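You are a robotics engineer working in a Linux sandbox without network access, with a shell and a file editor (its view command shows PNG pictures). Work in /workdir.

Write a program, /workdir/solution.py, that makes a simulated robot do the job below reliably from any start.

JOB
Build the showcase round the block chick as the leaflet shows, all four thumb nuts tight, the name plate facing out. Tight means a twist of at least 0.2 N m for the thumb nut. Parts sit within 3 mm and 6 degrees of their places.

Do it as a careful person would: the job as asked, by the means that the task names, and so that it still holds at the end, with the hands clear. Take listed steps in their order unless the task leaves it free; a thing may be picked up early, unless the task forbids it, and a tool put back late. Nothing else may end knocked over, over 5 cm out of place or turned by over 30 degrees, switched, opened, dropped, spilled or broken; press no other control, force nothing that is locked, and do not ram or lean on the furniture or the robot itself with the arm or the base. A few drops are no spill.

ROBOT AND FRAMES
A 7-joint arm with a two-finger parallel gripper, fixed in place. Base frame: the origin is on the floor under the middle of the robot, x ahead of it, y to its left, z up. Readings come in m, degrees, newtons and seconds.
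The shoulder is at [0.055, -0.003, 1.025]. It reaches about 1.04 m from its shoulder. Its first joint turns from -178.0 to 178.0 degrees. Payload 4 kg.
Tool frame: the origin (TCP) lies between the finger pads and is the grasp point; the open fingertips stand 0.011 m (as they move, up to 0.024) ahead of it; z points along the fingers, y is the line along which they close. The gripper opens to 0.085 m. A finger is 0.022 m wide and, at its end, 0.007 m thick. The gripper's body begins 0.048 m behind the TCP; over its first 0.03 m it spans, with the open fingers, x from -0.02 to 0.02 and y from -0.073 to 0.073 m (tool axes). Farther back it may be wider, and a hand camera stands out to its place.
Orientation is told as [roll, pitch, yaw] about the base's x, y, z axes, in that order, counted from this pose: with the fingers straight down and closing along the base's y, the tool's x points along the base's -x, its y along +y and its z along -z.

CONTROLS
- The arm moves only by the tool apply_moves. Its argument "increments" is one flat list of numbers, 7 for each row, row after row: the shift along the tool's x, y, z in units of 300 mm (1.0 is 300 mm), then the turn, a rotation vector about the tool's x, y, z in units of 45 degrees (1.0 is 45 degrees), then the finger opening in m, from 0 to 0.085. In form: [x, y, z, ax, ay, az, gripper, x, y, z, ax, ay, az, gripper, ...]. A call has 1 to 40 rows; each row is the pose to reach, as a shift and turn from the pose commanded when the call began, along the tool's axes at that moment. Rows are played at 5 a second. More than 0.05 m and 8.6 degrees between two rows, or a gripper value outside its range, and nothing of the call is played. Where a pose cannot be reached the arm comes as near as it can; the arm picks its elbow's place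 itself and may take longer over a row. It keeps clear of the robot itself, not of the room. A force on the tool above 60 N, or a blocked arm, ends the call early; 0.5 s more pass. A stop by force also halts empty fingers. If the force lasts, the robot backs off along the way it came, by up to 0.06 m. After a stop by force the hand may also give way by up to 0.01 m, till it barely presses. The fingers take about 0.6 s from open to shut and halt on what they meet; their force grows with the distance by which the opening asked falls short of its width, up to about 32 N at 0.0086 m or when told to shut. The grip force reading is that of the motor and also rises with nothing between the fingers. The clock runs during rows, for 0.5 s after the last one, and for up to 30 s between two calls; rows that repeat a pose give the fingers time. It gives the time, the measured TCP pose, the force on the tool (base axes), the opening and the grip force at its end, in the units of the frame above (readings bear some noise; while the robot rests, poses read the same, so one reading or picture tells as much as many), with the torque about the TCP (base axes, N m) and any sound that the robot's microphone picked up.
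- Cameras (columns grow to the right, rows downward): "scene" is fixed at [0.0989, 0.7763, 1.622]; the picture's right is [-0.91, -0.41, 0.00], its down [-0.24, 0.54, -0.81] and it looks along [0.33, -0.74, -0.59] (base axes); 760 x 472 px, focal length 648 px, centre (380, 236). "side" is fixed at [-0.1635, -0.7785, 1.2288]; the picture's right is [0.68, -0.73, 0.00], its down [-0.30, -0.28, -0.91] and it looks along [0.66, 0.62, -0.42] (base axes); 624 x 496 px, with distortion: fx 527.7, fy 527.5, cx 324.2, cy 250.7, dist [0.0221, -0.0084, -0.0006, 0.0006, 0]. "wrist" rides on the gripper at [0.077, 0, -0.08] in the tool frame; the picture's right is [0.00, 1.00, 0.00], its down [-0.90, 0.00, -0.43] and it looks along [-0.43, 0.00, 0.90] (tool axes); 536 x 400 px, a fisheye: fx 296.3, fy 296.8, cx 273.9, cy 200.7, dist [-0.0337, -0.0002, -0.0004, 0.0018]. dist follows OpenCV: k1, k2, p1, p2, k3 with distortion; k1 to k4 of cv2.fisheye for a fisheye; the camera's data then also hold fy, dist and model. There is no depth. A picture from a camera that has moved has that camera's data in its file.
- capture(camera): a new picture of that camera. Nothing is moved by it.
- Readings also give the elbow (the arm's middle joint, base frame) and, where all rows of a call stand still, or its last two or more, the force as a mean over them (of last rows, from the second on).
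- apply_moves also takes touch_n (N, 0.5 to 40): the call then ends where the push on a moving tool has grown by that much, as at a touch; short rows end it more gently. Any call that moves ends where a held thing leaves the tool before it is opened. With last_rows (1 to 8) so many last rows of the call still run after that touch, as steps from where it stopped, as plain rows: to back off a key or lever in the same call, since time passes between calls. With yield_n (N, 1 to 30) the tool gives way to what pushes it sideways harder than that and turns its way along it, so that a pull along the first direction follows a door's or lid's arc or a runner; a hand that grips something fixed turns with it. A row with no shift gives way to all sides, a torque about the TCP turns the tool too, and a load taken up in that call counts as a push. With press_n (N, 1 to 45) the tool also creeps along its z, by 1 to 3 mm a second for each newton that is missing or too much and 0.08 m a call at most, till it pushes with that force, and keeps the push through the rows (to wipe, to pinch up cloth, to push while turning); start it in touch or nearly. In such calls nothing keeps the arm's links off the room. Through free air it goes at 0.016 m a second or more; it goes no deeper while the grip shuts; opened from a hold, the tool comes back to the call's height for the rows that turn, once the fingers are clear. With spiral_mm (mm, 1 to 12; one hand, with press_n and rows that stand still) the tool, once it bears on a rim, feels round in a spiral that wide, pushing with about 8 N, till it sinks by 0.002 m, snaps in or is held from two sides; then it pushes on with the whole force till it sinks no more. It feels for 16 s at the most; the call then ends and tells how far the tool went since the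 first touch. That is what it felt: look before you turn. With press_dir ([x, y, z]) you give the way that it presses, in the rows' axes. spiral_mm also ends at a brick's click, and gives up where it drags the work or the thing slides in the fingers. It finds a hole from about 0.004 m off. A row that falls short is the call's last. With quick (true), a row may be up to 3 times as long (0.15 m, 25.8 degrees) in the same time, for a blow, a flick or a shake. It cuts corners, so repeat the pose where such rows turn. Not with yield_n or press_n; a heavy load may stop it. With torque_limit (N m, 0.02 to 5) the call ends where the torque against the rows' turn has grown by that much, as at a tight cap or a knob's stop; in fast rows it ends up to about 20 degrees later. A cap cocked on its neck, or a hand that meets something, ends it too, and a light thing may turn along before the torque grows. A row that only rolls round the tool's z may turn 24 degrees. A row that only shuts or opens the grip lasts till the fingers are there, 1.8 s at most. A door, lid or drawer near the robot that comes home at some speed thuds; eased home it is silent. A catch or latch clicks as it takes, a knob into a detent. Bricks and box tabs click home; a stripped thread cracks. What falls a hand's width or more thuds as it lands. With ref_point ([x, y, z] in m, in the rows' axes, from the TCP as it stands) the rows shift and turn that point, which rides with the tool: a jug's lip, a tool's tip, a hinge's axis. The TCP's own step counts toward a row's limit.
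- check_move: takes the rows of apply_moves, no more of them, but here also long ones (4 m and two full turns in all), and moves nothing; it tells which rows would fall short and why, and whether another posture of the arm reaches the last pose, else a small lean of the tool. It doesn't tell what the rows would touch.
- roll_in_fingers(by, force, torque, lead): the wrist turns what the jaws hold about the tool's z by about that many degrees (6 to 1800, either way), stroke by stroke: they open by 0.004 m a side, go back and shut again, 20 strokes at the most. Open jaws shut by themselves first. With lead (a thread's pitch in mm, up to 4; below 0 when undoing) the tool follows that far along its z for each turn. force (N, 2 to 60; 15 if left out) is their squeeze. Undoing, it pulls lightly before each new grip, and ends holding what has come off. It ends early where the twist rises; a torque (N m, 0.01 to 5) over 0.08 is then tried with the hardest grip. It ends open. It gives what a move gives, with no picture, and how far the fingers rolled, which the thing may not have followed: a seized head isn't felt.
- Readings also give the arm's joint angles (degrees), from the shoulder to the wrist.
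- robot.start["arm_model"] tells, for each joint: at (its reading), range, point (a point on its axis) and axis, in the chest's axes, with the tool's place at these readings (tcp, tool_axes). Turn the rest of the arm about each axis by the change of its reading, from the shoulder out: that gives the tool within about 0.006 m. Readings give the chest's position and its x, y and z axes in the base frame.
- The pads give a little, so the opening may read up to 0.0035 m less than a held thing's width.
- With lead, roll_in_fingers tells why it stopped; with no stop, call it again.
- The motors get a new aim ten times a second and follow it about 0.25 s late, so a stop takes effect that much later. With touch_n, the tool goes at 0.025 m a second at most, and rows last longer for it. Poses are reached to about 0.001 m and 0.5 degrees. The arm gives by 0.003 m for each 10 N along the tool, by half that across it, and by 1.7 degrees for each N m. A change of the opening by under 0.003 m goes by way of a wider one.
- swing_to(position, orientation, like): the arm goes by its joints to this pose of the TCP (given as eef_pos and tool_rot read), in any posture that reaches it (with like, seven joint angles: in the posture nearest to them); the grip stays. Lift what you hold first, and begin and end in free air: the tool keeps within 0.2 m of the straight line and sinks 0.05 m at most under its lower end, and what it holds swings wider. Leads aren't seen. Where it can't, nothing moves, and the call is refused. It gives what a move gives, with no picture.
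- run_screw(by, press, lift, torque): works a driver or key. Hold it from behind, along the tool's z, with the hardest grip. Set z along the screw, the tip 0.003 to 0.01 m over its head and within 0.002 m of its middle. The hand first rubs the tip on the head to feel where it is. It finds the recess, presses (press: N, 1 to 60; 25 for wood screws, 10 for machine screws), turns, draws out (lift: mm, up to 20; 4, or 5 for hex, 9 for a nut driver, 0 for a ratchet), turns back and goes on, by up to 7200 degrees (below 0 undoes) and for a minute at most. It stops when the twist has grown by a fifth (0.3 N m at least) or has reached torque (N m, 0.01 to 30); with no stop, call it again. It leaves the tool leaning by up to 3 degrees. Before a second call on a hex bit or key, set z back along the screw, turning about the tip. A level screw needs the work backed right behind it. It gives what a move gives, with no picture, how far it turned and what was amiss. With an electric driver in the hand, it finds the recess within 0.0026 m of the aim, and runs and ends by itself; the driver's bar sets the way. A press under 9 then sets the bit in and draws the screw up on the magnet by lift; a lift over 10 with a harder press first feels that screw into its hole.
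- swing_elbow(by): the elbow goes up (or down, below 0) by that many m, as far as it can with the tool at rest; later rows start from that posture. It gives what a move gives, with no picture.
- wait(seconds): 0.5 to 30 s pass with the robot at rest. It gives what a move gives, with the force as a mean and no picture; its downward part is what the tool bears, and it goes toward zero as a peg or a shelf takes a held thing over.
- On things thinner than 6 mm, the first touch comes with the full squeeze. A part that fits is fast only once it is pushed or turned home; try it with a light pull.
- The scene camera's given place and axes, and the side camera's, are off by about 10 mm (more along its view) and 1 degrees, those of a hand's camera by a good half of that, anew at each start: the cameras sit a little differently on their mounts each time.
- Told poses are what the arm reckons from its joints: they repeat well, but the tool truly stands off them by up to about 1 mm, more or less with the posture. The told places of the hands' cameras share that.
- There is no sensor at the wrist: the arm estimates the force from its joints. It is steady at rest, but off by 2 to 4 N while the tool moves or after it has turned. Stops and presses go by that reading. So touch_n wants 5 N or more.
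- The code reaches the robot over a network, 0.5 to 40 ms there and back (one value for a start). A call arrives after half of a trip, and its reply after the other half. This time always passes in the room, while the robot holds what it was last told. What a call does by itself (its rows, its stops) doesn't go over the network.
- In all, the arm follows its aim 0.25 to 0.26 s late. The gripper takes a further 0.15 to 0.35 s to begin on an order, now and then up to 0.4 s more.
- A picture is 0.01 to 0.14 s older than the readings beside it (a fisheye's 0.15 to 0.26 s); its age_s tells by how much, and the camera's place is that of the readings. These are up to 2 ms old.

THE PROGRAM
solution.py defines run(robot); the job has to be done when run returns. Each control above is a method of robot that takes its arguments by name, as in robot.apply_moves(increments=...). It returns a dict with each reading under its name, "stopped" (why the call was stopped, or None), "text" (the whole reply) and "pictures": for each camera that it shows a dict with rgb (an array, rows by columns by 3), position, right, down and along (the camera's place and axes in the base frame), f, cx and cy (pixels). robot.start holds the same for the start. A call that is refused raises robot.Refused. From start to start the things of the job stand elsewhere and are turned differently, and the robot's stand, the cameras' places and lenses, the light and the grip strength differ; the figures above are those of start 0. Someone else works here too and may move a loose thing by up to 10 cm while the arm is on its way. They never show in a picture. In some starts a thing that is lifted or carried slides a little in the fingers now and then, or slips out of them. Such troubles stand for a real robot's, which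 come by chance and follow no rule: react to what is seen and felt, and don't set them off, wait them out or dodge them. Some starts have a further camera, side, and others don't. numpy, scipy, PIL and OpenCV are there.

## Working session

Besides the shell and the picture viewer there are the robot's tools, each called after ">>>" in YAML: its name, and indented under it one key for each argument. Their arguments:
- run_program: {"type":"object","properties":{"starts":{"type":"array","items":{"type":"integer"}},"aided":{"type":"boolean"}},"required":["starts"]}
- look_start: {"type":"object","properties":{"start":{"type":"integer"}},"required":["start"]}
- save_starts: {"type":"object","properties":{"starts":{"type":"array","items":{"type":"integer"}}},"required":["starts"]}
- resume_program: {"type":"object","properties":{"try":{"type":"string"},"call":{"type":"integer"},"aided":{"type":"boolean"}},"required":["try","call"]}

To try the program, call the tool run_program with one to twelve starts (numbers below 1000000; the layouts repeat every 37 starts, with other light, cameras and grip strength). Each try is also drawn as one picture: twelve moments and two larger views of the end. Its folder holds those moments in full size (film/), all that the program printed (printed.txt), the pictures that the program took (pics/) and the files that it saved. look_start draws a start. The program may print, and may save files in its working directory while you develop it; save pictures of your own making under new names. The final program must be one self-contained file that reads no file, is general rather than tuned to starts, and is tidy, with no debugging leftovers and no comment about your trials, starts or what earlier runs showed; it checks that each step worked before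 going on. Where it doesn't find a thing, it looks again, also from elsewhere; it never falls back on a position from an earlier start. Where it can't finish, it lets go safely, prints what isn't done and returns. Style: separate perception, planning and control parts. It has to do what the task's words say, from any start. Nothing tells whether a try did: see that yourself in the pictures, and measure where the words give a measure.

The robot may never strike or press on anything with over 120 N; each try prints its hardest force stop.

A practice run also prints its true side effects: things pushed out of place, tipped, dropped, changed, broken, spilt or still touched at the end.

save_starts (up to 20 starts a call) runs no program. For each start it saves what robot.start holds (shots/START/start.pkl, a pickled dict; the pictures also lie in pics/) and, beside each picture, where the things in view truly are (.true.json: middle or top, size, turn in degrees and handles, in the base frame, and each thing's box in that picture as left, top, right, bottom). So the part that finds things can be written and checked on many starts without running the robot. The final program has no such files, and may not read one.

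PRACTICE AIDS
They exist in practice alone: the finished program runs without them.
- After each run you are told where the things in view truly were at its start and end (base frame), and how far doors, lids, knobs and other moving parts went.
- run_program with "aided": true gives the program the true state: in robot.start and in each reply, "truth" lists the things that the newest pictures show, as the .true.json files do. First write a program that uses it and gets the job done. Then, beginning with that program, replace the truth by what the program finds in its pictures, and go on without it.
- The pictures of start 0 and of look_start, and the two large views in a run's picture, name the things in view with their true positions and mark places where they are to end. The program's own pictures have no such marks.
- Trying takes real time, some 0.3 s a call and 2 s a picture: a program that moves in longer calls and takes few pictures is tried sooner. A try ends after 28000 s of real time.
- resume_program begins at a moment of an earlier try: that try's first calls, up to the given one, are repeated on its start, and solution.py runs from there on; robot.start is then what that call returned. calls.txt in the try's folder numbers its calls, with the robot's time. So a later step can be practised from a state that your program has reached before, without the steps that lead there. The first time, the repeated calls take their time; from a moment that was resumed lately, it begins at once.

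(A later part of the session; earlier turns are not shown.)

```bash
cd /workdir && cat src/30_perception.py
```

```text
# ======================================================================== perception

MAT_COLOUR = np.array([84.0, 106.0, 132.0])
NOMINAL_MAT_HEIGHT = 0.75
LEGIBLE = 0.12  # the least darkness of print
GLARE = 0.6  # how many pixels an overexposed face spreads beyond its edge

# Expected errors of a pose: its shift along (m) and its turn about (degrees) the three axes.
FLAT = (0.01, 0.01, 1e-5, 1e-3, 1e-3, 10)
ANY_WAY_ROUND = (0.01, 0.01, 1e-5, 1e-3, 1e-3, 20)
LOOSE = (0.01, 0.01, 0.005, 15, 15, 15)
NEARLY_FLAT = (0.01, 0.01, 0.001, 0.7, 0.7, 10)
IN_RACK = (0.003, 0.003, 3e-4, 1, 1, 0.5)
ON_EDGE = (0.003, 5e-4, 3e-4, 0.5, 0.05, 0.5)
ON_BASE = (1e-3, 1e-3, 1e-5, 1e-3, 1e-3, 1)
# The same for a held part, along the tool's axes.
FIRM = (1e-3, 2e-4, 3e-4, 0.2, 0.3, 0.5)
SLID = (1.5e-3, 2e-4, 4e-3, 0.3, 2, 0.7)
HANGING = (2e-3, 1e-3, 4e-3, 2, 5, 1)


class Part:
    """A thing at a pose. riders: the shapes that are mounted on it, each with its pose in the part's frame."""

    def __init__(self, shape, place, riders=(), held=False, fallen=False):
        self.shape, self.pose, self.riders, self.held, self.fallen = shape, place, list(riders), held, fallen
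        self.quality, self.edges_seen = 0.0, 0
        self.home, self.pinches = place, []  # where it last stood, and the tool poses that were tried on it after a fall

    def at(self, place):
        return Part(self.shape, place, self.riders, self.held, self.fallen)

    @property
    def edges(self):
        return self.shape.held_edges if self.held else self.shape.fallen_edges if self.fallen else self.shape.edges

    @property
    def members(self):
        return [self, *(Part(shape, self.pose @ local) for shape, local in self.riders)]

    @property
    def position(self):
        return self.pose[:3, 3]

    @property
    def middle(self):
        return carry(self.pose, self.shape.height / 2 * UP)

    @property
    def recognised(self):
        return self.quality >= (0.42 if self.riders else self.shape.agreement)

    def merit(self, edges_due):
        """The share of its edges that were found, less where the pose hides some that ought to show."""
        return self.quality * min(1, self.edges_seen / max(1, edges_due))


class Camera:
    """What all pictures of the wrist camera share: the error of its mount and its colour balance."""

    def __init__(self):
        self.mount = np.eye(4)
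        self.gains = np.ones(3, np.float32)

    def balance(self, views):
        """Sets the gains by the mat, which is the bluest large thing in the pictures."""
        pixels, blue = (np.array(values) for values in zip(*((view.rgb, blueness(view.rgb)) for view in views)))
        self.gains = np.float32(MAT_COLOUR / np.median(pixels[blue > np.percentile(blue, 88) - 0.04], 0))
        for view in views:
            view.develop()


class View:
    """A picture of the wrist camera, a fisheye."""

    def __init__(self, picture, camera, opening):
        self.camera, self.rgb = camera, picture["rgb"]
        left, _, right = np.linalg.svd(np.array([picture["right"], picture["down"], picture["along"]], float).T)
        self.told = pose(picture["position"], left @ right)
        self.focal = np.array([picture["f"], picture.get("fy", picture["f"])])
        self.centre = np.array([picture["cx"], picture["cy"]])
        self.distortion = np.array(picture["dist"])
        self.opening = opening
        self.develop()

    @property
    def frame(self):
        return self.told @ self.camera.mount

    def develop(self):
        rgb = np.float32(self.rgb) * self.camera.gains
        self.image = np.dstack([rgb, 400 * (rgb[..., 1] - rgb[..., 2]) / (rgb.sum(2) + 60)])
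        self.colours, self.clipped = {}, ramp(np.float32(self.rgb), 235, 250)
        self.free = self.clear_of_fingers()

    def clear_of_fingers(self):
        free = np.zeros(self.rgb.shape[:2], np.uint8)
        cv2.circle(free[:-6], tuple(int(c) for c in self.centre), 295, 1, -1)
        axes = np.array([[0, 1, 0], np.cross(CAMERA_AXIS, [0, 1, 0]), CAMERA_AXIS]).T
        tool = self.told @ inverse(pose(CAMERA_PLACE, axes))
        for corners in hand_corners(self.opening, self.opening)[:4].reshape(-1, 8, 3):
            cv2.fillConvexPoly(free, cv2.convexHull(self.project(carry(tool, corners)).astype(np.int32)), 0)
        return cv2.erode(free, np.ones((7, 7)), borderValue=0).astype(np.float32)

    def project(self, points):
        local = carry(inverse(self.frame), points)
        radius = np.hypot(local[..., 0], local[..., 1]) + 1e-12
        angle = np.arctan2(radius, local[..., 2])
        bent = angle * np.polyval([*self.distortion[::-1], 1], np.minimum(angle, 1.3) ** 2)
        return self.centre + self.focal * local[..., :2] * (bent / radius)[..., None]

    def colour(self, name):
        """How well each pixel has the named colour, from 0 to 1. A channel that is overexposed is taken to be the brightest."""
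        if name not in self.colours:
            rgb, clipped = self.image[..., :3], self.clipped
            red, green, blue = cv2.split(cv2.GaussianBlur(rgb + clipped * (rgb.max(2, keepdims=True) - rgb), (0, 0), 0.6))
            total = red + green + blue + 20
            redness, yellowness = (red - green) / total, (green - blue) / total
            grey = ramp(np.hypot(redness + 0.007, yellowness), 0.04, 0.02)
            self.colours[name] = {
                "blue": lambda: ramp(yellowness, -0.025, -0.05) * ramp(redness, 0, -0.025),
                "dark": lambda: grey * ramp(total, 460, 380),
                "white": lambda: grey * ramp(total, 360, 440),
                "brown": lambda: ramp(abs(redness - 0.11), 0.07, 0.045) * ramp(abs(yellowness - 0.09), 0.07, 0.05),
                "gold": lambda: ramp(yellowness, 0.1, 0.14) * ramp(yellowness - redness, 0.03, 0.07),
                "red": lambda: ramp(redness - yellowness, 0.1, 0.2),
                "mint": lambda: np.maximum(ramp(redness, -0.01, -0.025), clipped[..., 1] * grey)
                * ramp(yellowness, -0.03, -0.01) * ramp(total, 460, 580),
                "green": lambda: ramp(abs(redness + 0.095), 0.078, 0.05) * ramp(yellowness, -0.03, -0.005) * ramp(total, 250, 330),
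            }[name]().astype(np.float32)
        return self.colours[name]


def blueness(rgb):
    red, green, blue = cv2.split(cv2.GaussianBlur(np.float32(rgb), (0, 0), 1))
    return (blue - np.maximum(red, green + (red - blue) / 2)) / (red + green + blue + 30)


def sample(image, pixels, how=cv2.INTER_LINEAR):
    pixels = np.float32(pixels)
    if pixels.ndim == 2:
        return sample(image, pixels[None], how)[0]
    return cv2.remap(image, pixels[..., 0], pixels[..., 1], how)


def pierced(solids, eye, points, beyond=False):
    """Which of the lines from the eye to the points (or on beyond them) pass through one of the solids."""
    way = (points - eye + 1e-9)[:, None]
    lower, upper = (solids[:, 0:6:2] - eye) / way, (solids[:, 1:6:2] - eye) / way
    enter, leave = np.minimum(lower, upper).max(2), np.maximum(lower, upper).min(2)
    offset = eye[:2] - (solids[:, 0:4:2] + solids[:, 1:4:2]) / 2
    square = np.sum(way[..., :2] ** 2, 2)
    nearest = -np.sum(way[..., :2] * offset, 2) / square
    spare = nearest ** 2 - (np.sum(offset ** 2, 1) - ((solids[:, 1] - solids[:, 0]) / 2) ** 2) / square
    half = np.where(solids[:, 6] > 0, np.sign(spare) * np.sqrt(abs(spare)), np.inf)
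    enter, leave = np.maximum(enter, nearest - half), np.minimum(leave, nearest + half)
    return np.any((enter < leave) & (beyond | (enter < 1)), 1)


def unhidden(view, points, parts):
    eye = view.frame[:3, 3]
    shown = sample(view.free, view.project(points)) > 0.99
    for part in parts:
        if shown.any() and (part.held or not part.shape.clear):
            back = inverse(part.pose)
            shown[shown] = ~pierced(part.shape.solids, carry(back, eye), carry(back, points[shown]))
    return shown


def near_views(views, place, parts=()):
    """The pictures that show a place from near by, the nearest first."""
    views = [view for view in views if distance(view.frame, place) < 0.42 and unhidden(view, place[None, :3, 3], parts)[0]]
    return sorted(views, key=lambda view: distance(view.frame, place))


def visible_edges(view, part, others):
    edges, eye = part.edges, carry(inverse(part.pose), view.frame[:3, 3])
    sight = eye - edges[:, :3]
    first, second = (np.sum(sight * edges[:, k:k + 3], 1) / np.linalg.norm(sight, axis=1) for k in (3, 6))
    shows = (first * second < 0) | ((first > 0) & (edges[:, 13] > 0))
    edges = edges[shows & (np.hypot(first, second) > (0.05 if part.held else 0.25))]
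    if len(edges) and part.shape.one_colour:
        edges = edges[~pierced(part.shape.solids, eye, edges[:, :3] + 1.5 * MM * (edges[:, 3:6] + edges[:, 6:9]), True)]
    if len(edges):
        sight = eye - edges[:, :3]
        lifted = edges[:, :3] + 1.5 * MM * sight / np.linalg.norm(sight, axis=1)[:, None] + 0.2 * MM * edges[:, 6:9]
        edges = edges[unhidden(view, carry(part.pose, lifted), {part, *others})]
    return edges


def measure_edges(view, part, others, reach):
    """Seeks the part's edges within reach pixels of where they are expected.

    Gives for each visible sample its point, the pixels that it moves across the edge for each metre
    along the base's axes, and how many pixels off the edge lies (nan where there is none).
    """
    edges = visible_edges(view, part, others)
    if not len(edges):
        return np.zeros((0, 3)), np.zeros((0, 3)), np.zeros(0)
    points, axes = carry(part.pose, edges[:, :3]), part.pose[:3, :3]
    pixels = view.project(points)
    slopes = np.stack([view.project(points + 1e-5 * step) - pixels for step in np.eye(3)], 2) / 1e-5
    along = np.einsum("nij,nj->ni", slopes, np.cross(edges[:, 3:6], edges[:, 6:9]) @ axes.T)
    along /= np.linalg.norm(along, axis=1)[:, None] + 1e-9
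    across = along[:, ::-1] * (-1, 1)
    across *= np.sign(np.einsum("ni,nij,nj->n", across, slopes, edges[:, 6:9] @ axes.T))[:, None]
    steps = np.arange(-reach - 1, reach + 1.01, 0.5)
    line = pixels[:, None] + steps[:, None] * across[:, None]
    profile = sum(sample(view.image, line + k * along[:, None], cv2.INTER_CUBIC) for k in (-1, 0, 1)) / 3
    change, mix, steps = profile[:, :-2] - profile[:, 2:], edges[:, 9:13], steps[1:-1]
    fall = np.where(mix.any(1)[:, None], np.einsum("nsc,nc->ns", change, mix), 0.6 * np.linalg.norm(change, axis=2))
    peaks = (fall[:, 1:-1] >= fall[:, :-2]) & (fall[:, 1:-1] >= fall[:, 2:])
    best = 1 + np.argmax(peaks * fall[:, 1:-1] * np.exp(-0.5 * (steps[1:-1] / reach) ** 2), 1)
    before, peak, after = (fall[np.arange(len(edges)), best + k] for k in (-1, 0, 1))
    offsets = steps[best] + 0.25 * (before - after) / np.minimum(before - 2 * peak + after, -1e-6)
    inner, outer = (sample(view.clipped, pixels + (offsets + side)[:, None] * across).mean(1) for side in (-2, 2))
    offsets -= GLARE * (inner - outer)
    found = (peak > 4) & (peak >= before) & (peak >= after)
    return points, np.einsum("ni,nij->nj", across, slopes), np.where(found, offsets, np.nan)


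def marks_seen(part, views):
    """How well the part's marks show their colour, from 0 to 1."""
    if not part.shape.marks:
        return 0
    colour, points = part.shape.marks
    points = carry(part.pose, np.array(points) * MM)
    values = np.concatenate([sample(view.colour(colour), view.project(points))[unhidden(view, points, [part])] for view in views])
    return values.sum() / (len(values) + 1)


def dark_spots(view, grid):
    """By what share each point of a half-millimetre grid is darker than what is round it."""
    brightness = cv2.GaussianBlur(sample(view.image, view.project(grid))[..., :2].sum(2), (0, 0), 1.5)
    filled = cv2.morphologyEx(brightness, cv2.MORPH_CLOSE, cv2.getStructuringElement(cv2.MORPH_ELLIPSE, (17, 17)))
    return 1 - brightness / (filled + 1)


def lettering(place, view):
    """How dark the print is where a name plate at this pose has its title, in the upper half of its front."""
    x, z = np.meshgrid(np.arange(-33, 33, 0.5), np.arange(13, 27, 0.5))
    return dark_spots(view, carry(place, np.stack([x, 0 * x - 2.3, z], -1) * MM))[abs(z - 20) < 3].mean()


def hole_shows(nut, view):
    """Whether the picture shows a dark hole on top of a nut, which then lies upside down."""
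    x, y = np.meshgrid(*[np.arange(-13, 13.1, 0.5)] * 2)
    return dark_spots(view, nut.middle + np.stack([x, y, 0 * x + 7], -1) * MM)[np.hypot(x, y) < 7.5].max() > 0.45


def twist(values):
    return pose(values[:3], Rotation.from_rotvec(values[3:6]).as_matrix())


def robust_solution(jacobian, offsets, weights, spread, so_far, scale):
    step = np.zeros(len(spread))
    for _ in range(5):
        weighted = jacobian.T * weights / (1 + ((offsets - jacobian @ step) / scale) ** 2)
        step = np.linalg.solve(weighted @ jacobian + np.diag(spread ** -2.0), weighted @ offsets - so_far / spread ** 2)
    return step


def fit(parts, views, others=(), errors=FLAT, reaches=(6, 4, 2.5, 2), axes=np.eye(3), calibrate=False):
    """Moves the parts till their edges agree with the pictures, and notes each one's share of edges found.

    errors hold along the given axes. With calibrate, the camera's mount and the parts' common height are fitted too.
    """
    to_radians = np.array([1, 1, 1, *np.radians([1, 1, 1])])
    shared = np.array([0.005] * 3 + [0.01] * 3 + [0.02]) * (1 if calibrate else 1e-6)
    posture = np.array([5e-4] * 3 + [1e-3] * 3) * (1 if len(views) > 1 else 1e-4)
    spread = np.concatenate([np.tile(errors * to_radians, len(parts)), np.tile(posture, len(views)), shared])
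    so_far, first_view = np.zeros(len(spread)), 6 * len(parts)
    for reach in reaches:
        rows, owners = [], []
        members = [(p, member) for p, part in enumerate(parts) for member in part.members]
        for p, member in members:
            for v, view in enumerate(views):
                points, slopes, offsets = measure_edges(view, member, [*(each for _, each in members), *others], reach)
                eye, eye_axes = view.frame[:3, 3], view.frame[:3, :3]
                row = np.zeros((len(points), len(spread) + 2))
                row[:, 6 * p:6 * p + 6] = np.hstack([slopes @ axes, np.cross(points - parts[p].position, slopes) @ axes])
                row[:, -9:-3] = -np.hstack([slopes @ eye_axes, np.cross(points - eye, slopes) @ eye_axes])
                row[:, first_view + 6 * v:first_view + 6 * v + 6] = row[:, -9:-3]
                row[:, -3], row[:, -2], row[:, -1] = slopes[:, 2], offsets, 4 * min(1, 25 / max(1, len(points)))
                rows.append(row)
                owners += [p] * len(points)
        rows, owners = np.vstack(rows), np.array(owners)
        found = rows[np.isfinite(rows[:, -2])]
        step = robust_solution(found[:, :-2], found[:, -2], found[:, -1], spread, so_far, reach / 4)
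        step_of_parts = step[:first_view].reshape(-1, 6)
        so_far[:first_view] += step[:first_view]
        so_far[-7:] += step[-7:]
        agree = np.nan_to_num(abs(rows[:, -2] - rows[:, :-2] @ step), nan=9) < 1
        for p, (part, values) in enumerate(zip(parts, step_of_parts)):
            turn = twist(np.concatenate([axes @ values[:3], axes @ values[3:]]))
            part.pose = pose(part.position + turn[:3, 3] + step[-1] * UP, turn[:3, :3] @ part.pose[:3, :3])
            part.edges_seen = np.sum(owners == p)
            part.quality = agree[owners == p].sum() / max(12, part.edges_seen)
        if calibrate:
            views[0].camera.mount = views[0].camera.mount @ twist(step[-7:-1])


class Map:
    """The table from above: the mean of what the pictures show at a given height over each cell."""

    def __init__(self, views, frame, half, cell=0.002):
        self.views, self.frame, self.cell = views, frame, cell
        x, y = np.meshgrid(*(np.arange(-h, h, cell) for h in half))
        self.cells = carry(frame, np.stack([x, y, 0 * x], -1))
        self.layers = {}

    def layer(self, colour, height):
        if (colour, height) not in self.layers:
            points, total, weight = self.cells + height * MM * UP, 0, 1e-6
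            for view in self.views:
                pixels = view.project(points)
                share = sample(view.free, pixels) / np.sum((points - view.frame[:3, 3]) ** 2, 2)
                total, weight = total + share * sample(view.colour(colour), pixels), weight + share
            self.layers[colour, height] = np.float32(total / weight)
        return self.layers[colour, height]

    def matches(self, shape, count, yaws=None):
        """The poses at which the shape's pattern fits best, with their scores, the best first."""
        half = int((shape.radius + 0.02) / self.cell)
        x, y = np.meshgrid(*[np.arange(-half, half + 1) * self.cell / MM] * 2)
        if yaws is None:
            yaws = np.arange(0, max(1, shape.repeat), np.clip(np.degrees(1.5 * self.cell / shape.radius), 2.5, 15))
        best, best_yaw = np.full(self.cells.shape[:2], -1.0), np.zeros(self.cells.shape[:2])
        for yaw in yaws:
            cos, sin, score = np.cos(np.radians(yaw)), np.sin(np.radians(yaw)), 0
            for colour, height, weight, region in shape.pattern:
                kernel = np.float32(region(cos * x + sin * y, cos * y - sin * x))
                score = score + cv2.filter2D(self.layer(colour, height), -1, kernel * weight / kernel.sum(),
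                                             borderType=cv2.BORDER_CONSTANT)
            best_yaw[score > best] = yaw
            best = np.maximum(best, score)
        found = []
        for _ in range(count):
            cell = np.unravel_index(best.argmax(), best.shape)
            found.append((best[cell], upright(self.cells[cell], yaw_of(self.frame) + best_yaw[cell])))
            best[np.linalg.norm(self.cells - self.cells[cell], axis=2) < 0.022] = -1
        return found


class Volume:
    """The space over the tray: how well the pictures agree that each cell lies in a patch of a shape's colour.

    What the known parts account for is left out.
    """

    CELL = 3 * MM

    def __init__(self, views, tray, shape, known):
        colour, width = shape.patches
        bounds = (-TRAY_HALF[0] - 70, TRAY_HALF[0] + 70), (-TRAY_HALF[1] - 70, TRAY_HALF[1] + 45), (-12, 140)
        axes = [np.arange(low * MM, high * MM, self.CELL) for low, high in bounds]
        self.shape, self.origin = shape, tray @ pose([axis[0] for axis in axes])
        cells = carry(tray, np.stack(np.meshgrid(*axes, indexing="ij"), -1)).reshape(len(axes[0]), -1, 3)
        known = np.vstack([carry(part.pose, part.shape.fallen_edges[:, :3]) for part in known])
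        total, weight = 0, 7
        for view in views:
            patches, free = cv2.morphologyEx(view.colour(colour), cv2.MORPH_TOPHAT, np.ones((width, width))), view.free.copy()
            for pixel in view.project(known).astype(int).tolist():
                cv2.circle(free, pixel, 7, 0, -1)
            pixels = view.project(cells)
            share = sample(free, pixels) / np.sum((cells - view.frame[:3, 3]) ** 2, 2)
            total, weight = total + share * sample(patches, pixels), weight + share
        self.values = np.float32(total / weight).reshape([len(axis) for axis in axes]) ** 2

    def score(self, values, edges, turns, middles):
        """How sharply the colour ends at the edges of the shape's upper faces, at each of the poses."""
        middle, axes = self.shape.height / 2 * UP, turns.as_matrix().transpose(0, 2, 1)
        faces, outwards = np.vstack([edges[:, 3:6], edges[:, 6:9]]), np.vstack([edges[:, 6:9], edges[:, 3:6]])
        contrast = 0
        for sign, offset in ((1, -MM if self.shape.clear else -3 * MM), (-1, 7 * MM)):
            points = (np.tile(edges[:, :3], (2, 1)) - middle + offset * outwards) @ axes + middles[:, None]
            cells = np.moveaxis(np.int32(points / self.CELL + 0.5), -1, 0)
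            contrast = contrast + sign * values.flat[np.ravel_multi_index(cells, values.shape, "clip")]
        weights = ramp(axes[..., 2] @ faces.T, *((-0.6, 0.3) if self.shape.clear else (0.2, 0.8)))
        lowest = np.min(axes[..., 2] @ (self.shape.corners - middle).T, 1) + middles[:, 2]
        return np.sum(weights * contrast, 1) / np.sqrt(weights.sum(1) + 1) * ramp(lowest, -0.01, 0) * ramp(lowest, 0.07, 0.04)

    def matches(self, count):
        """The poses that score best, by a random search that goes on from the best of each round."""
        shape, trials = self.shape, 30000
        edges, middle = RANDOM.permutation(shape.fallen_edges)[:64], shape.height / 2 * UP
        blurred = gaussian_filter(self.values, 1.2)
        odds = np.maximum(blurred - gaussian_filter(self.values, 4), 0).ravel().astype(float) ** 2 + 1e-12
        cells = np.unravel_index(RANDOM.choice(odds.size, trials, p=odds / odds.sum()), blurred.shape)
        turns = Rotation.from_quat(RANDOM.normal(size=(trials, 4)))
        middles = np.transpose(cells) * self.CELL - turns.apply(RANDOM.choice(edges[:, :3], trials) - middle)
        for values, kept, stride in ((blurred, 3000, 10), (blurred, 1000, 5), (self.values, 300, 2.5)):
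            scores = self.score(values, edges, turns, middles)
            best = np.argsort(-scores)[:kept]
            turns, middles, scores = turns[best], middles[best], scores[best]
            for _ in range(25):
                steps = RANDOM.normal(size=(kept, 6)) * stride * RANDOM.random((kept, 1))
                tried = Rotation.from_rotvec(1.5 * steps[:, 3:], degrees=True) * turns, middles + steps[:, :3] * MM
                gain = np.maximum(self.score(values, edges, *tried) - scores, 0)
                turns[gain > 0], middles[gain > 0], scores = tried[0][gain > 0], tried[1][gain > 0], scores + gain
        found = []
        for k in np.argsort(-scores):
            place = self.origin @ pose(middles[k], turns[k].as_matrix()) @ pose(-middle)
            if len(found) < count and all(mismatch(shape, place, other) > 10 * MM for other in found):
                found.append(place)
        return found


def turned_over(shape, place):
    return pivoted(place, about("x", 180), shape.height / 2 * UP)


def mismatch(shape, first, second):
    """How far apart the corners of a shape are at two poses, whichever corner is taken for which."""
    return cKDTree(carry(first, shape.corners)).query(carry(second, shape.corners))[0].max()


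def rough_tray(picture):
    """The tray's pose to within some centimetres: its mat is the bluest large thing in a fixed camera's picture."""
    x, y = np.meshgrid(*[np.arange(-1.1, 1.1, 0.005)] * 2)
    cells = np.stack([x, y, 0 * x + NOMINAL_MAT_HEIGHT], -1)
    local = (cells - picture["position"]) @ np.array([picture["right"], picture["down"], picture["along"]]).T
    pixels = local[..., :2] / np.maximum(local[..., 2:], 1e-3) * picture["f"] + (picture["cx"], picture["cy"])
    blue = blueness(picture["rgb"])
    mat = cells[sample(np.float32(blue > np.percentile(blue, 96) - 0.05), pixels) > 0.5]
    options = []
    for yaw in np.arange(0, 180, 1.5):
        turned = carry(about("z", -yaw), mat)
        counts = np.histogram2d(turned[:, 0], turned[:, 1], bins=320, range=[(-1.6, 1.6)] * 2)[0]
        size = (TRAY_HALF[1] // 5 - 1, TRAY_HALF[0] // 5)
        cover = cv2.GaussianBlur(cv2.boxFilter(np.float32(counts), -1, size, normalize=False), (0, 0), 1.5)
        middle = np.array(np.unravel_index(cover.argmax(), cover.shape)) * 0.01 - 1.595
        options.append((cover.max(), about("z", yaw) @ pose((*middle, NOMINAL_MAT_HEIGHT))))
    tray = max(options, key=lambda option: option[0])[1]
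    return tray if tray[:2, 1] @ tray[:2, 3] > 0 else tray @ about("z", 180)
```

```bash
cd /workdir && cat src/35_scene.py src/50_control.py
```

```text
class Scene:
    """What is known of the table: the tray, its holders and the parts."""

    KIT = ((BASE, 1), (LID, 1), (TURNTABLE, 1), (POST, 4), (PANE, 4), (BEARING, 1), (CHICK, 1), (PLATE, 1), (NUT, 4))

    def __init__(self, tray):
        self.tray = Part(TRAY, tray)
        self.camera = Camera()
        self.calibrated = False
        self.parts, self.holders = [], []

    @property
    def base(self):
        return self.all(BASE)[0]

    @property
    def things(self):
        return self.without(None)

    def without(self, part):
        return [self.tray, *self.holders, *(member for other in self.parts if other is not part for member in other.members)]

    def all(self, shape):
        return [part for part in self.parts if part.shape.name == shape.name]

    def missing(self):
        return [shape for shape, count in self.KIT if len(self.all(shape)) < count]

    def outside(self, points):
        """How far the points lie outside the mat (below 0: inside)."""
        local = carry(inverse(self.tray.pose), points)[..., :2]
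        return np.max(abs(local) - np.array(TRAY_HALF) * MM, -1)

    def ground(self, points):
        return self.tray.position[2] - MAT_OVER_TABLE * MM * (self.outside(points) > 2 * MM)

    def floor(self, point):
        """The height of what a small part rests on at this point: the build or the ground."""
        tops = [thing.position[2] + solid[5] for base in self.all(BASE) for thing in base.members for solid in thing.shape.solids
                if min(solid[1:4:2] - solid[0:4:2]) > 0.04 and covers(solid, carry(inverse(thing.pose), point))]
        return max(tops, default=self.ground(point))

    def chart(self, views, cell=0.002, height=0.0):
        return Map(views, raised(self.tray.pose, height), np.array(TRAY_HALF) * MM + 0.14, cell)

    def calibrate(self, views):
        """Finds the tray, and the camera's mount and the mat's height from the big flat parts."""
        self.camera.balance(views)
        chart = Map(views, self.tray.pose, (0.62, 0.38), 0.004)
        self.tray.pose = chart.matches(TRAY, 1, np.arange(-15, 15.1, 1.5))[0][1]
        lid, turntable, base = (Part(shape, chart.matches(shape, 1)[0][1]) for shape in (LID, TURNTABLE, BASE))
        fit([lid, turntable, base], views, reaches=(12, 9, 6, 4, 3, 2), calibrate=True)
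        for view in views:
            view.develop()
        self.tray.pose = pose([*self.tray.position[:2], lid.position[2]], self.tray.pose[:3, :3])
        fit([self.tray], views, [lid, turntable, base])
        self.calibrated = self.tray.recognised and sum(part.recognised for part in (lid, turntable, base)) >= 2

    def take_stock(self, views):
        """Finds the parts that are still missing."""
        coarse, fine = self.chart(views, 0.004), self.chart(views)
        for shape, count in self.KIT:
            if len(self.all(shape)) < count:
                self.parts += self.find(shape, count - len(self.all(shape)), coarse if shape.radius > 0.07 else fine)

    def recalibrate(self, views):
        level = [part for part in self.parts if part.shape not in (NUT, CHICK, PLATE) and self.lies_flat(part)]
        before = level[0].position[2]
        fit(level, views, self.things, reaches=(3, 2, 2), calibrate=True)
        self.tray.pose = raised(self.tray.pose, level[0].position[2] - before)
        for part in self.parts:
            if part not in level:
                part.pose = raised(part.pose, level[0].position[2] - before)
                fit([part], views, self.things, reaches=(3, 2))

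    def add_holders(self):
        self.holders = [Part(HOLDERS[part.shape], part.pose) for part in self.parts if part.shape in HOLDERS]

    def lies_flat(self, part):
        return tilt_of(part.pose) < 0.3 and abs(part.position[2] - self.tray.position[2]) < 0.5 * MM

    def find(self, shape, count, chart):
        """Up to count parts of this shape that are not among the known ones."""
        found = []
        places = (place for score, place in chart.matches(shape, 40)
                  if score > 0.12 and not self.taken(Part(shape, place), found) and near_views(chart.views, place))
        for place in islice(places, count + 7):
            turns = {BASE: range(0, 360, 90), CHICK: range(0, 360, 30), POST: (0, 22, 45, 67)}.get(shape, (0,))
            if shape is PLATE and place[:3, 1] @ self.tray.pose[:3, 1] < 0:
                turns = (180,)  # till it is read, it is taken to face the tray's front
            part = self.settle(shape, [place @ about("z", turn) for turn in turns], chart.views)
            if part.recognised and not self.taken(part, found):
                found.append(part)
            if len(found) == count:
                break
        return found

    def taken(self, part, found=()):
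        """Whether a find is only another sight of a known part, and doesn't lie on top of it."""
        for other in [*(member for known in self.parts if not known.held for member in known.members), *found]:
            middle, underside = carry(inverse(other.pose), part.middle), part.position[2] - other.position[2]
            if any(covers(solid, middle, 5 * MM) and (underside < solid[5] - 5 * MM or other.shape not in (BASE, LID, TURNTABLE))
                   for solid in other.shape.solids):
                return True
        return False

    def settle(self, shape, starts, views):
        """The best fit from these starts: standing on the ground, or tipped where that agrees better."""
        def tried(place, errors, reaches):
            part = Part(shape, place)
            fit([part], views, self.things, errors, reaches)
            return part

        def merit(part, edges_due=1):
            return part.merit(edges_due) + 0.4 * marks_seen(part, views)

        def merit_tipped(part):
            return merit(part, 0.85 * flat.edges_seen)

        middle = pose(shape.height / 2 * UP)
        views = [view for view in views if shape.radius > 0.07 or unhidden(view, (starts[0] @ middle)[None, :3, 3], [])[0]] or views
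        flat = max((tried(upright([*place[:2, 3], self.floor(place[:3, 3])], yaw_of(place)), FLAT, (6, 4, 2.5, 2))
                    for place in starts), key=merit)
        if len(views) < 2 or shape in HOLDERS:
            return flat
        if shape is BASE:
            tipped = tried(flat.pose, NEARLY_FLAT, (4, 3, 2))
            return tipped if tilt_of(tipped.pose) > 0.5 and tipped.quality > flat.quality + 0.02 else flat
        if flat.quality > shape.agreement + 0.2 and (shape is LID or not self.on_rim(flat)):
            return flat
        tips = [np.eye(4)] + [about(axis, sign * (30 if shape.radius < 0.04 else 10)) for axis in "xy" for sign in (-1, 1)]
        starts = [flat.pose @ about("z", turn) @ middle @ tip @ inverse(middle)
                  for turn in ((0, 90, 180, 270) if shape.repeat else (0,)) for tip in tips]
        if shape is CHICK:
            starts += [upright(flat.position + 21 * MM * UP, yaw) @ about("x", 90) @ about("z", side) @ inverse(middle)
                       for yaw in range(0, 360, 30) for side in range(0, 360, 90)]
        rough = sorted((tried(place, LOOSE, (8, 5, 3)) for place in starts), key=merit_tipped)
        tipped = max((tried(part.pose, LOOSE, (4, 2.5, 2, 2)) for part in rough[-3:]), key=merit_tipped)
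        tipped.fallen = shape is CHICK and tilt_of(tipped.pose) > 50
        return tipped if (tilt_of(tipped.pose) > 5 or not flat.recognised) and merit_tipped(tipped) > merit(flat) + 0.04 else flat

    def on_rim(self, part):
        return abs(self.outside(part.position) - 2 * MM) < part.shape.radius + 5 * MM

    def find_again(self, part, views):
        """Gives a part that was lost the pose at which the pictures show it; False if they don't."""
        self.parts.remove(part)
        if part.riders:
            found = self.find_build(part, views)
        elif part.shape.patches:
            found = self.find_tall(part, views)
        else:
            found = self.find_small(part.shape, views)
        self.parts.append(part)
        if found:
            part.shape, part.pose, part.fallen = found[0].shape, found[0].pose, found[0].fallen
        return bool(found)

    def find_small(self, shape, views):
        """A part that may have fallen on the ground or on the build."""
        points = [carry(base.pose, (0, y, 0)) for base in self.all(BASE) for y in (-0.1, -0.07, -0.035, 0)]
        for height in sorted({0, *(round(self.floor(point) - self.tray.position[2], 2) for point in points)}):
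            chart = self.chart(views, height=height)
            if shape in NUTS:
                found = self.find_nut(chart)
            elif shape in PLATES:
                found = self.find_plate(chart)
            else:
                found = self.find(shape, 1, chart)
            if found:
                return found
        return []

    def find_nut(self, chart):
        """A nut that may have fallen: it lies upside down, stands on its edge, or is upright."""
        def on_edge(yaw):
            nut = Part(NUT_ON_EDGE, upright([*place[:2, 3], self.floor(place[:3, 3])], yaw))
            fit([nut], near, self.things, ANY_WAY_ROUND, (6, 4, 4, 2.5, 2, 2))
            return nut

        for score, place in chart.matches(NUT, 40):
            near = near_views(chart.views, raised(place, 10 * MM), self.things)[:4]
            if score > 0.4 and near and not self.taken(Part(NUT, place)):
                nut = self.settle(NUT_UPSIDE_DOWN, [place], near)
                if np.mean([hole_shows(nut, view) for view in near]) < 0.5 or tilt_of(nut.pose) > 60:
                    nut, other = self.settle(NUT, [place], near), max(map(on_edge, range(0, 360, 30)), key=lambda trial: trial.quality)
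                    nut = other if other.quality > nut.quality + 0.1 or tilt_of(nut.pose) > 60 else nut
                if nut.recognised and not self.taken(nut):
                    return [nut]
        return []

    def find_plate(self, chart):
        """The name plate, which may have fallen flat; its title then tells where its top is, if it lies face up."""
        lying = self.find(PLATE_LYING, 1, chart)
        for plate in lying:
            near = near_views(chart.views, plate.pose)[:3]
            plate.pose = max((plate.pose, plate.pose @ about("z", 180)),
                             key=lambda place: sum(lettering(place @ FACE_UP, view) for view in near))
        return sorted(lying + self.find(PLATE, 1, chart), key=lambda plate: -plate.quality)

    def find_tall(self, lost, views):
        """A post or a pane: one that stands or, given many pictures, one that leans or lies anyhow."""
        def tried(place, errors=LOOSE, reaches=(8, 5, 3, 2, 2)):
            part = Part(shape, place, fallen=True)
            fit([part], views, self.things + rims, errors, reaches)
            return part

        def best_of(parts):
            edges_due = 0.8 * max(part.edges_seen for part in parts)
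            return max(parts, key=lambda part: part.merit(edges_due))

        shape, thorough, rims = lost.shape, len(views) > 5, []
        for pane in self.all(PANE) if thorough and shape is PANE else []:
            pane.pose = best_of([tried(pane.pose @ about("x", lean), IN_RACK, (3, 2, 2)) for lean in (0, 4, -4)]).pose
        rims = [Part(PANE_RIM, pane.pose) for pane in self.all(PANE)]
        standing = self.find(shape, 1, self.chart(views))
        starts = [part.pose for part in standing]
        if thorough:
            tips = [about("z", turn) @ about("x", 22) @ about("z", spin - turn) for turn in range(0, 360, 45) for spin in (0, 45)]
            tops = [place for _, place in self.chart(views).matches(shape, 8) if shape is POST and not self.taken(Part(shape, place))]
            starts += [pivoted(place, tip, shape.height * UP) for place in tops[:1] for tip in tips]
            starts += Volume(views, self.tray.pose, shape, [each for part in self.parts for each in part.members]).matches(6)
        if not starts:
            return []
        best = best_of([tried(place) for place in starts])
        for _ in range(12 * thorough):
            nudge = twist(RANDOM.normal(size=6) * np.repeat([3 * MM, 0.07], 3))
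            best = best_of([best, tried(pivoted(best.pose, nudge, shape.height / 2 * UP), reaches=(5, 3, 2, 2))])
        ends = [best.pose, turned_over(shape, best.pose)]
        weights = (1, 1, 8 if abs(best.pose[2, 2]) > 0.5 else 0)
        best.pose = min(ends, key=lambda place: np.linalg.norm((place[:3, 3] - lost.home[:3, 3]) * weights))
        if standing and best.quality > 0.4 and mismatch(shape, standing[0].pose, best.pose) < 8 * MM:
            return standing
        return [best] if thorough and best.quality > 0.5 else []

    def find_build(self, base, views):
        """The base with what is mounted on it, sought by the lid where that is on."""
        shape, local = next((rider for rider in base.riders if rider[0] is LID), (BASE, np.eye(4)))
        trials = [base.at(place @ about("z", turn) @ inverse(local))
                  for _, place in self.chart(views, 0.004, local[2, 3]).matches(shape, 2) for turn in range(0, 360, 90)]
        for trial in trials:
            fit([trial], views, self.things, FLAT, (9, 6, 4, 2.5, 2))
        best = max(trials, key=lambda trial: trial.quality)
        return [best] if best.recognised else []

    def confirm(self, part, view):
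        """Follows the part in a new picture; False if it isn't about where it was."""
        trial = part.at(part.pose)
        fit([trial], [view], self.without(part), FLAT, (8, 5, 3, 2, 2))
        if trial.recognised and distance(trial.pose, part.pose) < 8 * MM:
            part.pose = trial.pose
            return True
        return False

    def sight(self, shape, local, view, leeway=3.5 * MM):
        """The pose at which the picture shows a shape that is to be at this place on the base; None if it doesn't."""
        place = self.base.pose @ local
        others = [thing for thing in self.things if thing.shape is not shape or distance(thing.pose, place) > 10 * MM]
        trials = [Part(shape, place @ pose((x * MM, y * MM, 0))) for x, y in ((0, 0), (2, 0), (0, 2), (-2, 0), (0, -2))]
        for trial in trials:
            fit([trial], [view], others, ON_BASE, (4, 3, 2, 2))
        best = max(trials, key=lambda trial: trial.quality - 0.04 * distance(trial.pose, place) / MM)
        return best.pose if best.recognised and distance(best.pose, place) < leeway else None

    def locate(self, seat, view):
        """The seat's pose as the picture shows it: by the things that guide the part in, else by the whole build.

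        Rod tips are too small to be trusted unless the build is seen as well.
        """
        if self.confirm(self.base, view):
            place = self.by_guides(seat, view)
            return self.base.pose @ seat.local if place is None else place
        return None if any(shape is ROD_TIP for shape, _ in seat.guides) else self.by_guides(seat, view)

    def by_guides(self, seat, view):
        sights = [(self.base.pose @ local, self.sight(shape, local, view, seat.leeway)) for shape, local in seat.guides]
        pairs = np.array([(expected[:3, 3], seen[:3, 3]) for expected, seen in sights if seen is not None])
        if not len(pairs):
            return None
        middles = pairs.mean(0)
        before, after = (pairs - middles).transpose(1, 0, 2)
        turn = np.degrees(np.sum(np.cross(before, after)[:, 2]) / (np.sum(before ** 2) + 1e-9))
        return upright(middles[1], turn) @ shifted(self.base.pose @ seat.local, -middles[0])


def read_plate(plate, view):
    """Whether the side of the name plate that is taken for its front has the title at the top; if not, its pose is corrected."""
    on_its_head = pivoted(plate.pose, about("y", 180), PLATE.height / 2 * UP)
    upper, lower = (lettering(place, view) for place in (plate.pose, on_its_head))
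    if max(upper, lower) < LEGIBLE:
        plate.pose = plate.pose @ about("z", 180)
    elif lower > upper:
        plate.shape, plate.pose = PLATE_UPSIDE_DOWN, plate.pose @ about("z", -90)
    else:
        return True
    return False


def see_in_hand(part, view, tool, others=()):
    """The pose of a held part, which may have slid or turned between the pads; None if it can't be made out."""
    def tried(drop, turn, errors, reaches=(9, 6, 4, 2.5, 2, 2)):
        pads = backed(tool, -0.01)
        trial = part.at(raised(pads @ about("y", turn) @ inverse(pads) @ part.pose, -drop))
        fit([trial], [view], others, errors, reaches, tool[:3, :3])
        return trial

    def merit(trial):
        moved = distance(trial.pose, part.pose) / MM + np.linalg.norm(turn_between(trial.pose, part.pose))
        risen = max(0, trial.position[2] - part.position[2]) / MM
        return trial.merit(0.8 * firm.edges_seen) - 0.002 * moved - 0.02 * risen

    firm = best = tried(0, 0, FIRM, (5, 3, 2, 2))
    drops = np.arange(0, min(33, part.shape.height / MM), 4)
    for enough, errors, turns in ((0.88, SLID, (0,)), (0.65, HANGING, range(-24, 25, 6))):
        if merit(best) < enough and part.shape not in NUTS:
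            slid = max((tried(drop * MM, turn, errors) for drop in drops for turn in turns), key=merit)
            best = slid if merit(slid) > merit(best) + 0.1 else best
    return best.pose if merit(best) > 0.45 else None


def see_between_fingers(pane, view, others):
    """The pose of a pane that stands on the mat between the fingers, somewhere along its length."""
    trials = [pane.at(pane.pose @ pose((x * MM, 0, 0))) for x in range(-28, 29, 4)]
    for trial in trials:
        fit([trial], [view], others, ON_EDGE, axes=pane.pose[:3, :3])
    edges_due = np.median([trial.edges_seen for trial in trials])
    return max(trials, key=lambda trial: trial.merit(edges_due) - 0.002 * distance(trial.pose, pane.pose) / MM).pose


# ======================================================================== control

SWING_HEIGHT = 0.13  # over the usual height of travel, as the hand strays in a swing


class Setback(Exception):
    """A step went wrong in a way that another try may mend."""


class Slip(Setback):
    """The part has left the fingers."""


class OutOfReach(Setback):
    """The arm doesn't get to a pose."""


class Arm:
    """The robot's controls in terms of poses. It knows the part that it holds, and notices when that is gone."""

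    def __init__(self, robot):
        self.robot, self.grip = robot, WIDEST
        self.part, self.held_width = None, 0
        self.in_hand = self.taken_as = np.eye(4)  # the part's pose in the tool frame, now and when it was taken
        self.take(robot.start)

    def take(self, reply, aim=None):
        self.reply, self.opening = reply, reply["opening"]
        self.tool = pose(reply["eef_pos"], Rotation.from_euler("xyz", reply["tool_rot"], degrees=True).as_matrix()) @ DOWN
        arrived = aim is not None and not reply["stopped"] and distance(aim, self.tool) < 2.5 * MM
        self.command = blend(aim, self.tool, 0.5) if arrived else self.tool
        if self.part:
            before, self.part.pose = self.part.pose, self.tool @ self.in_hand
            if self.opening < max(self.held_width - 3 * MM, self.held_width / 2):
                self.part.pose = blend(before, self.part.pose, 0.25)
                self.let_be()
                raise Slip("it slipped out of the fingers")

    @property
    def load(self):
        return load_of(self.part.shape, inverse(self.in_hand)) if self.part else NOTHING

    @property
    def roll(self):
        roll, joint = roll_of(self.tool), self.reply["joint angles"][6]
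        return roll - 360 * np.sign(roll) if abs(roll) > 120 and roll * joint < 0 else roll

    def send(self, rows, aim, **options):
        """Plays rows of a shift, a turn and an opening; False if something stopped them."""
        increments = [float(value) for shift, turn, grip in rows for value in (*np.divide(shift, 0.3), *np.divide(turn, 45), grip)]
        self.take(self.robot.apply_moves(increments=increments, **options), aim)
        return not self.reply["stopped"]

    def play(self, poses, **options):
        """Goes through the poses; False if something stopped it."""
        while poses:
            poses = [place for start, goal in zip([self.command, *poses], poses) for place in steps(start, goal, 0.049, 8.5)]
            turns = [turn_between(self.command, place) for place in poses[:40]]
            count = next((k for k, turn in enumerate(turns) if k and np.linalg.norm(turn) > 170), len(turns))
            rows = [(carry(inverse(self.command), place[:3, 3]), turn, self.grip) for place, turn in zip(poses[:count], turns)]
            if not self.send(rows, poses[count - 1], **options):
                return False
            poses = poses[count:]
        return True

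    def line(self, start, goal, length):
        foot = foot_of(self.load)
        return [reaching(place, foot) for place in steps(start, goal, length, 4)]

    def move(self, goal, length=0.02):
        """A short straight move through free air."""
        rows = self.line(self.command, goal, length)
        if not self.play(rows + rows[-1:]):
            raise Setback("the hand was stopped")

    def feel(self, goal, length, force):
        """A straight move that ends at a touch; False if it did."""
        return self.play(self.line(self.command, goal, length), touch_n=force)

    def travel(self, room, goal, grip=None):
        """Goes over everything to the goal, first drawing a held part gently up."""
        self.grip = self.grip if grip is None else grip
        start, rows = self.command, []
        if self.part and room.over(start, self.load)[2, 3] > start[2, 3] + 0.03:
            rows = self.line(start, raised(start, 0.03), 0.01)
            start = rows[-1]
        if not self.play(rows + room.route(start, self.roll, goal, self.load) + [goal]):
            raise Setback("the hand was stopped on its way")
        wrist_flipped = abs(self.reply["joint angles"][4]) > 110 and tilt_of(goal @ DOWN) < 35
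        if wrist_flipped or not self.is_at(goal):
            self.swing(room, goal)
        if not self.is_at(goal):
            raise OutOfReach("the arm doesn't get there")

    def is_at(self, goal):
        return distance(self.tool, goal) < 5 * MM and np.linalg.norm(turn_between(self.tool, goal)) < 3

    def swing(self, room, goal):
        """Goes to a goal by way of the arm's usual posture, if there is a way."""
        start, over = (reaching(raised(room.over(tool, self.load), SWING_HEIGHT), foot_of(self.load)) for tool in (self.tool, goal))
        self.move(start)
        angles = Rotation.from_matrix((over @ DOWN)[:3, :3]).as_euler("xyz", degrees=True)
        usual = [float(azimuth_of(over)), 30, 0, 90, 0, 60, float(np.clip(roll_of(over), -170, 170))]
        with suppress(self.robot.Refused):
            self.take(self.robot.swing_to(position=over[:3, 3].tolist(), orientation=angles.tolist(), like=usual))
            self.move(room.over(goal, self.load))
            self.move(goal)

        self.grip = opening
        self.send([((0, 0, 0), (0, 0, 0), opening)], self.command)

    def spin(self, angle, sink=0.0, regrip=None, **options):
        """Rolls about the tool's own axis; with regrip, the fingers open that wide for it, and then shut again."""
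        count = int(np.ceil(abs(angle) / 23))
        rows = [((0, 0, sink), (0, 0, angle * k / count), regrip or self.grip) for k in range(count + 1)]
        if regrip:
            rows = [((0, 0, 0), (0, 0, 0), regrip), *rows, (*rows[-1][:2], self.grip)]
        return self.send(rows if sink or regrip else rows[1:], backed(self.command, -sink) @ about("z", angle), **options)

    def twist(self, angle, slack, torque):
        """Grips anew, as hard as it can, and rolls slowly; True if it met that torque."""
        self.grip = 0.0
        self.send([((0, 0, 0), (0, 0, 0), opening) for opening in (slack, self.grip)], self.command)
        rows = [((0, 0, 0), (0, 0, each), self.grip) for each in np.arange(2, angle + 1, 2)]
        self.send(rows, self.command @ about("z", angle), torque_limit=torque)
        return "torque" in (self.reply["stopped"] or "")

    def seek(self):
        """Presses the held part down while feeling round for the opening."""
        self.send([((0, 0, 0), (0, 0, 0), self.grip)] * 2, None, press_n=9, spiral_mm=3, press_dir=(-self.command[2, :3]).tolist())

    def hold(self, part, in_hand):
        self.part, self.in_hand, self.held_width = part, in_hand, min(self.opening, GRIPS[part.shape].width)
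        self.taken_as, part.pose, part.held, part.fallen = in_hand, self.tool @ in_hand, True, False

    def look_at_load(self, view):
        """Notes how the picture shows the held part to sit; False if it can't be made out."""
        place = see_in_hand(self.part, view, self.tool)
        if place is not None:
            self.part.pose, self.in_hand = place, inverse(self.tool) @ place
        return place is not None

    def load_has_turned(self, view, others):
        place = see_in_hand(self.part, view, self.tool, others)
        return place is not None and np.linalg.norm(turn_between(self.part.pose, place)[:2]) > 4

    def let_be(self):
        if self.part:
            self.part.held, self.part = False, None

    def release(self, opening):
        """Opens, and draws the fingers back."""
        self.let_be()
        self.set_grip(opening)
        self.move(backed(self.command, STAND_OFF))

    def look(self, camera):
        return View(self.robot.capture(camera="wrist")["pictures"]["wrist"], camera, self.opening)
```

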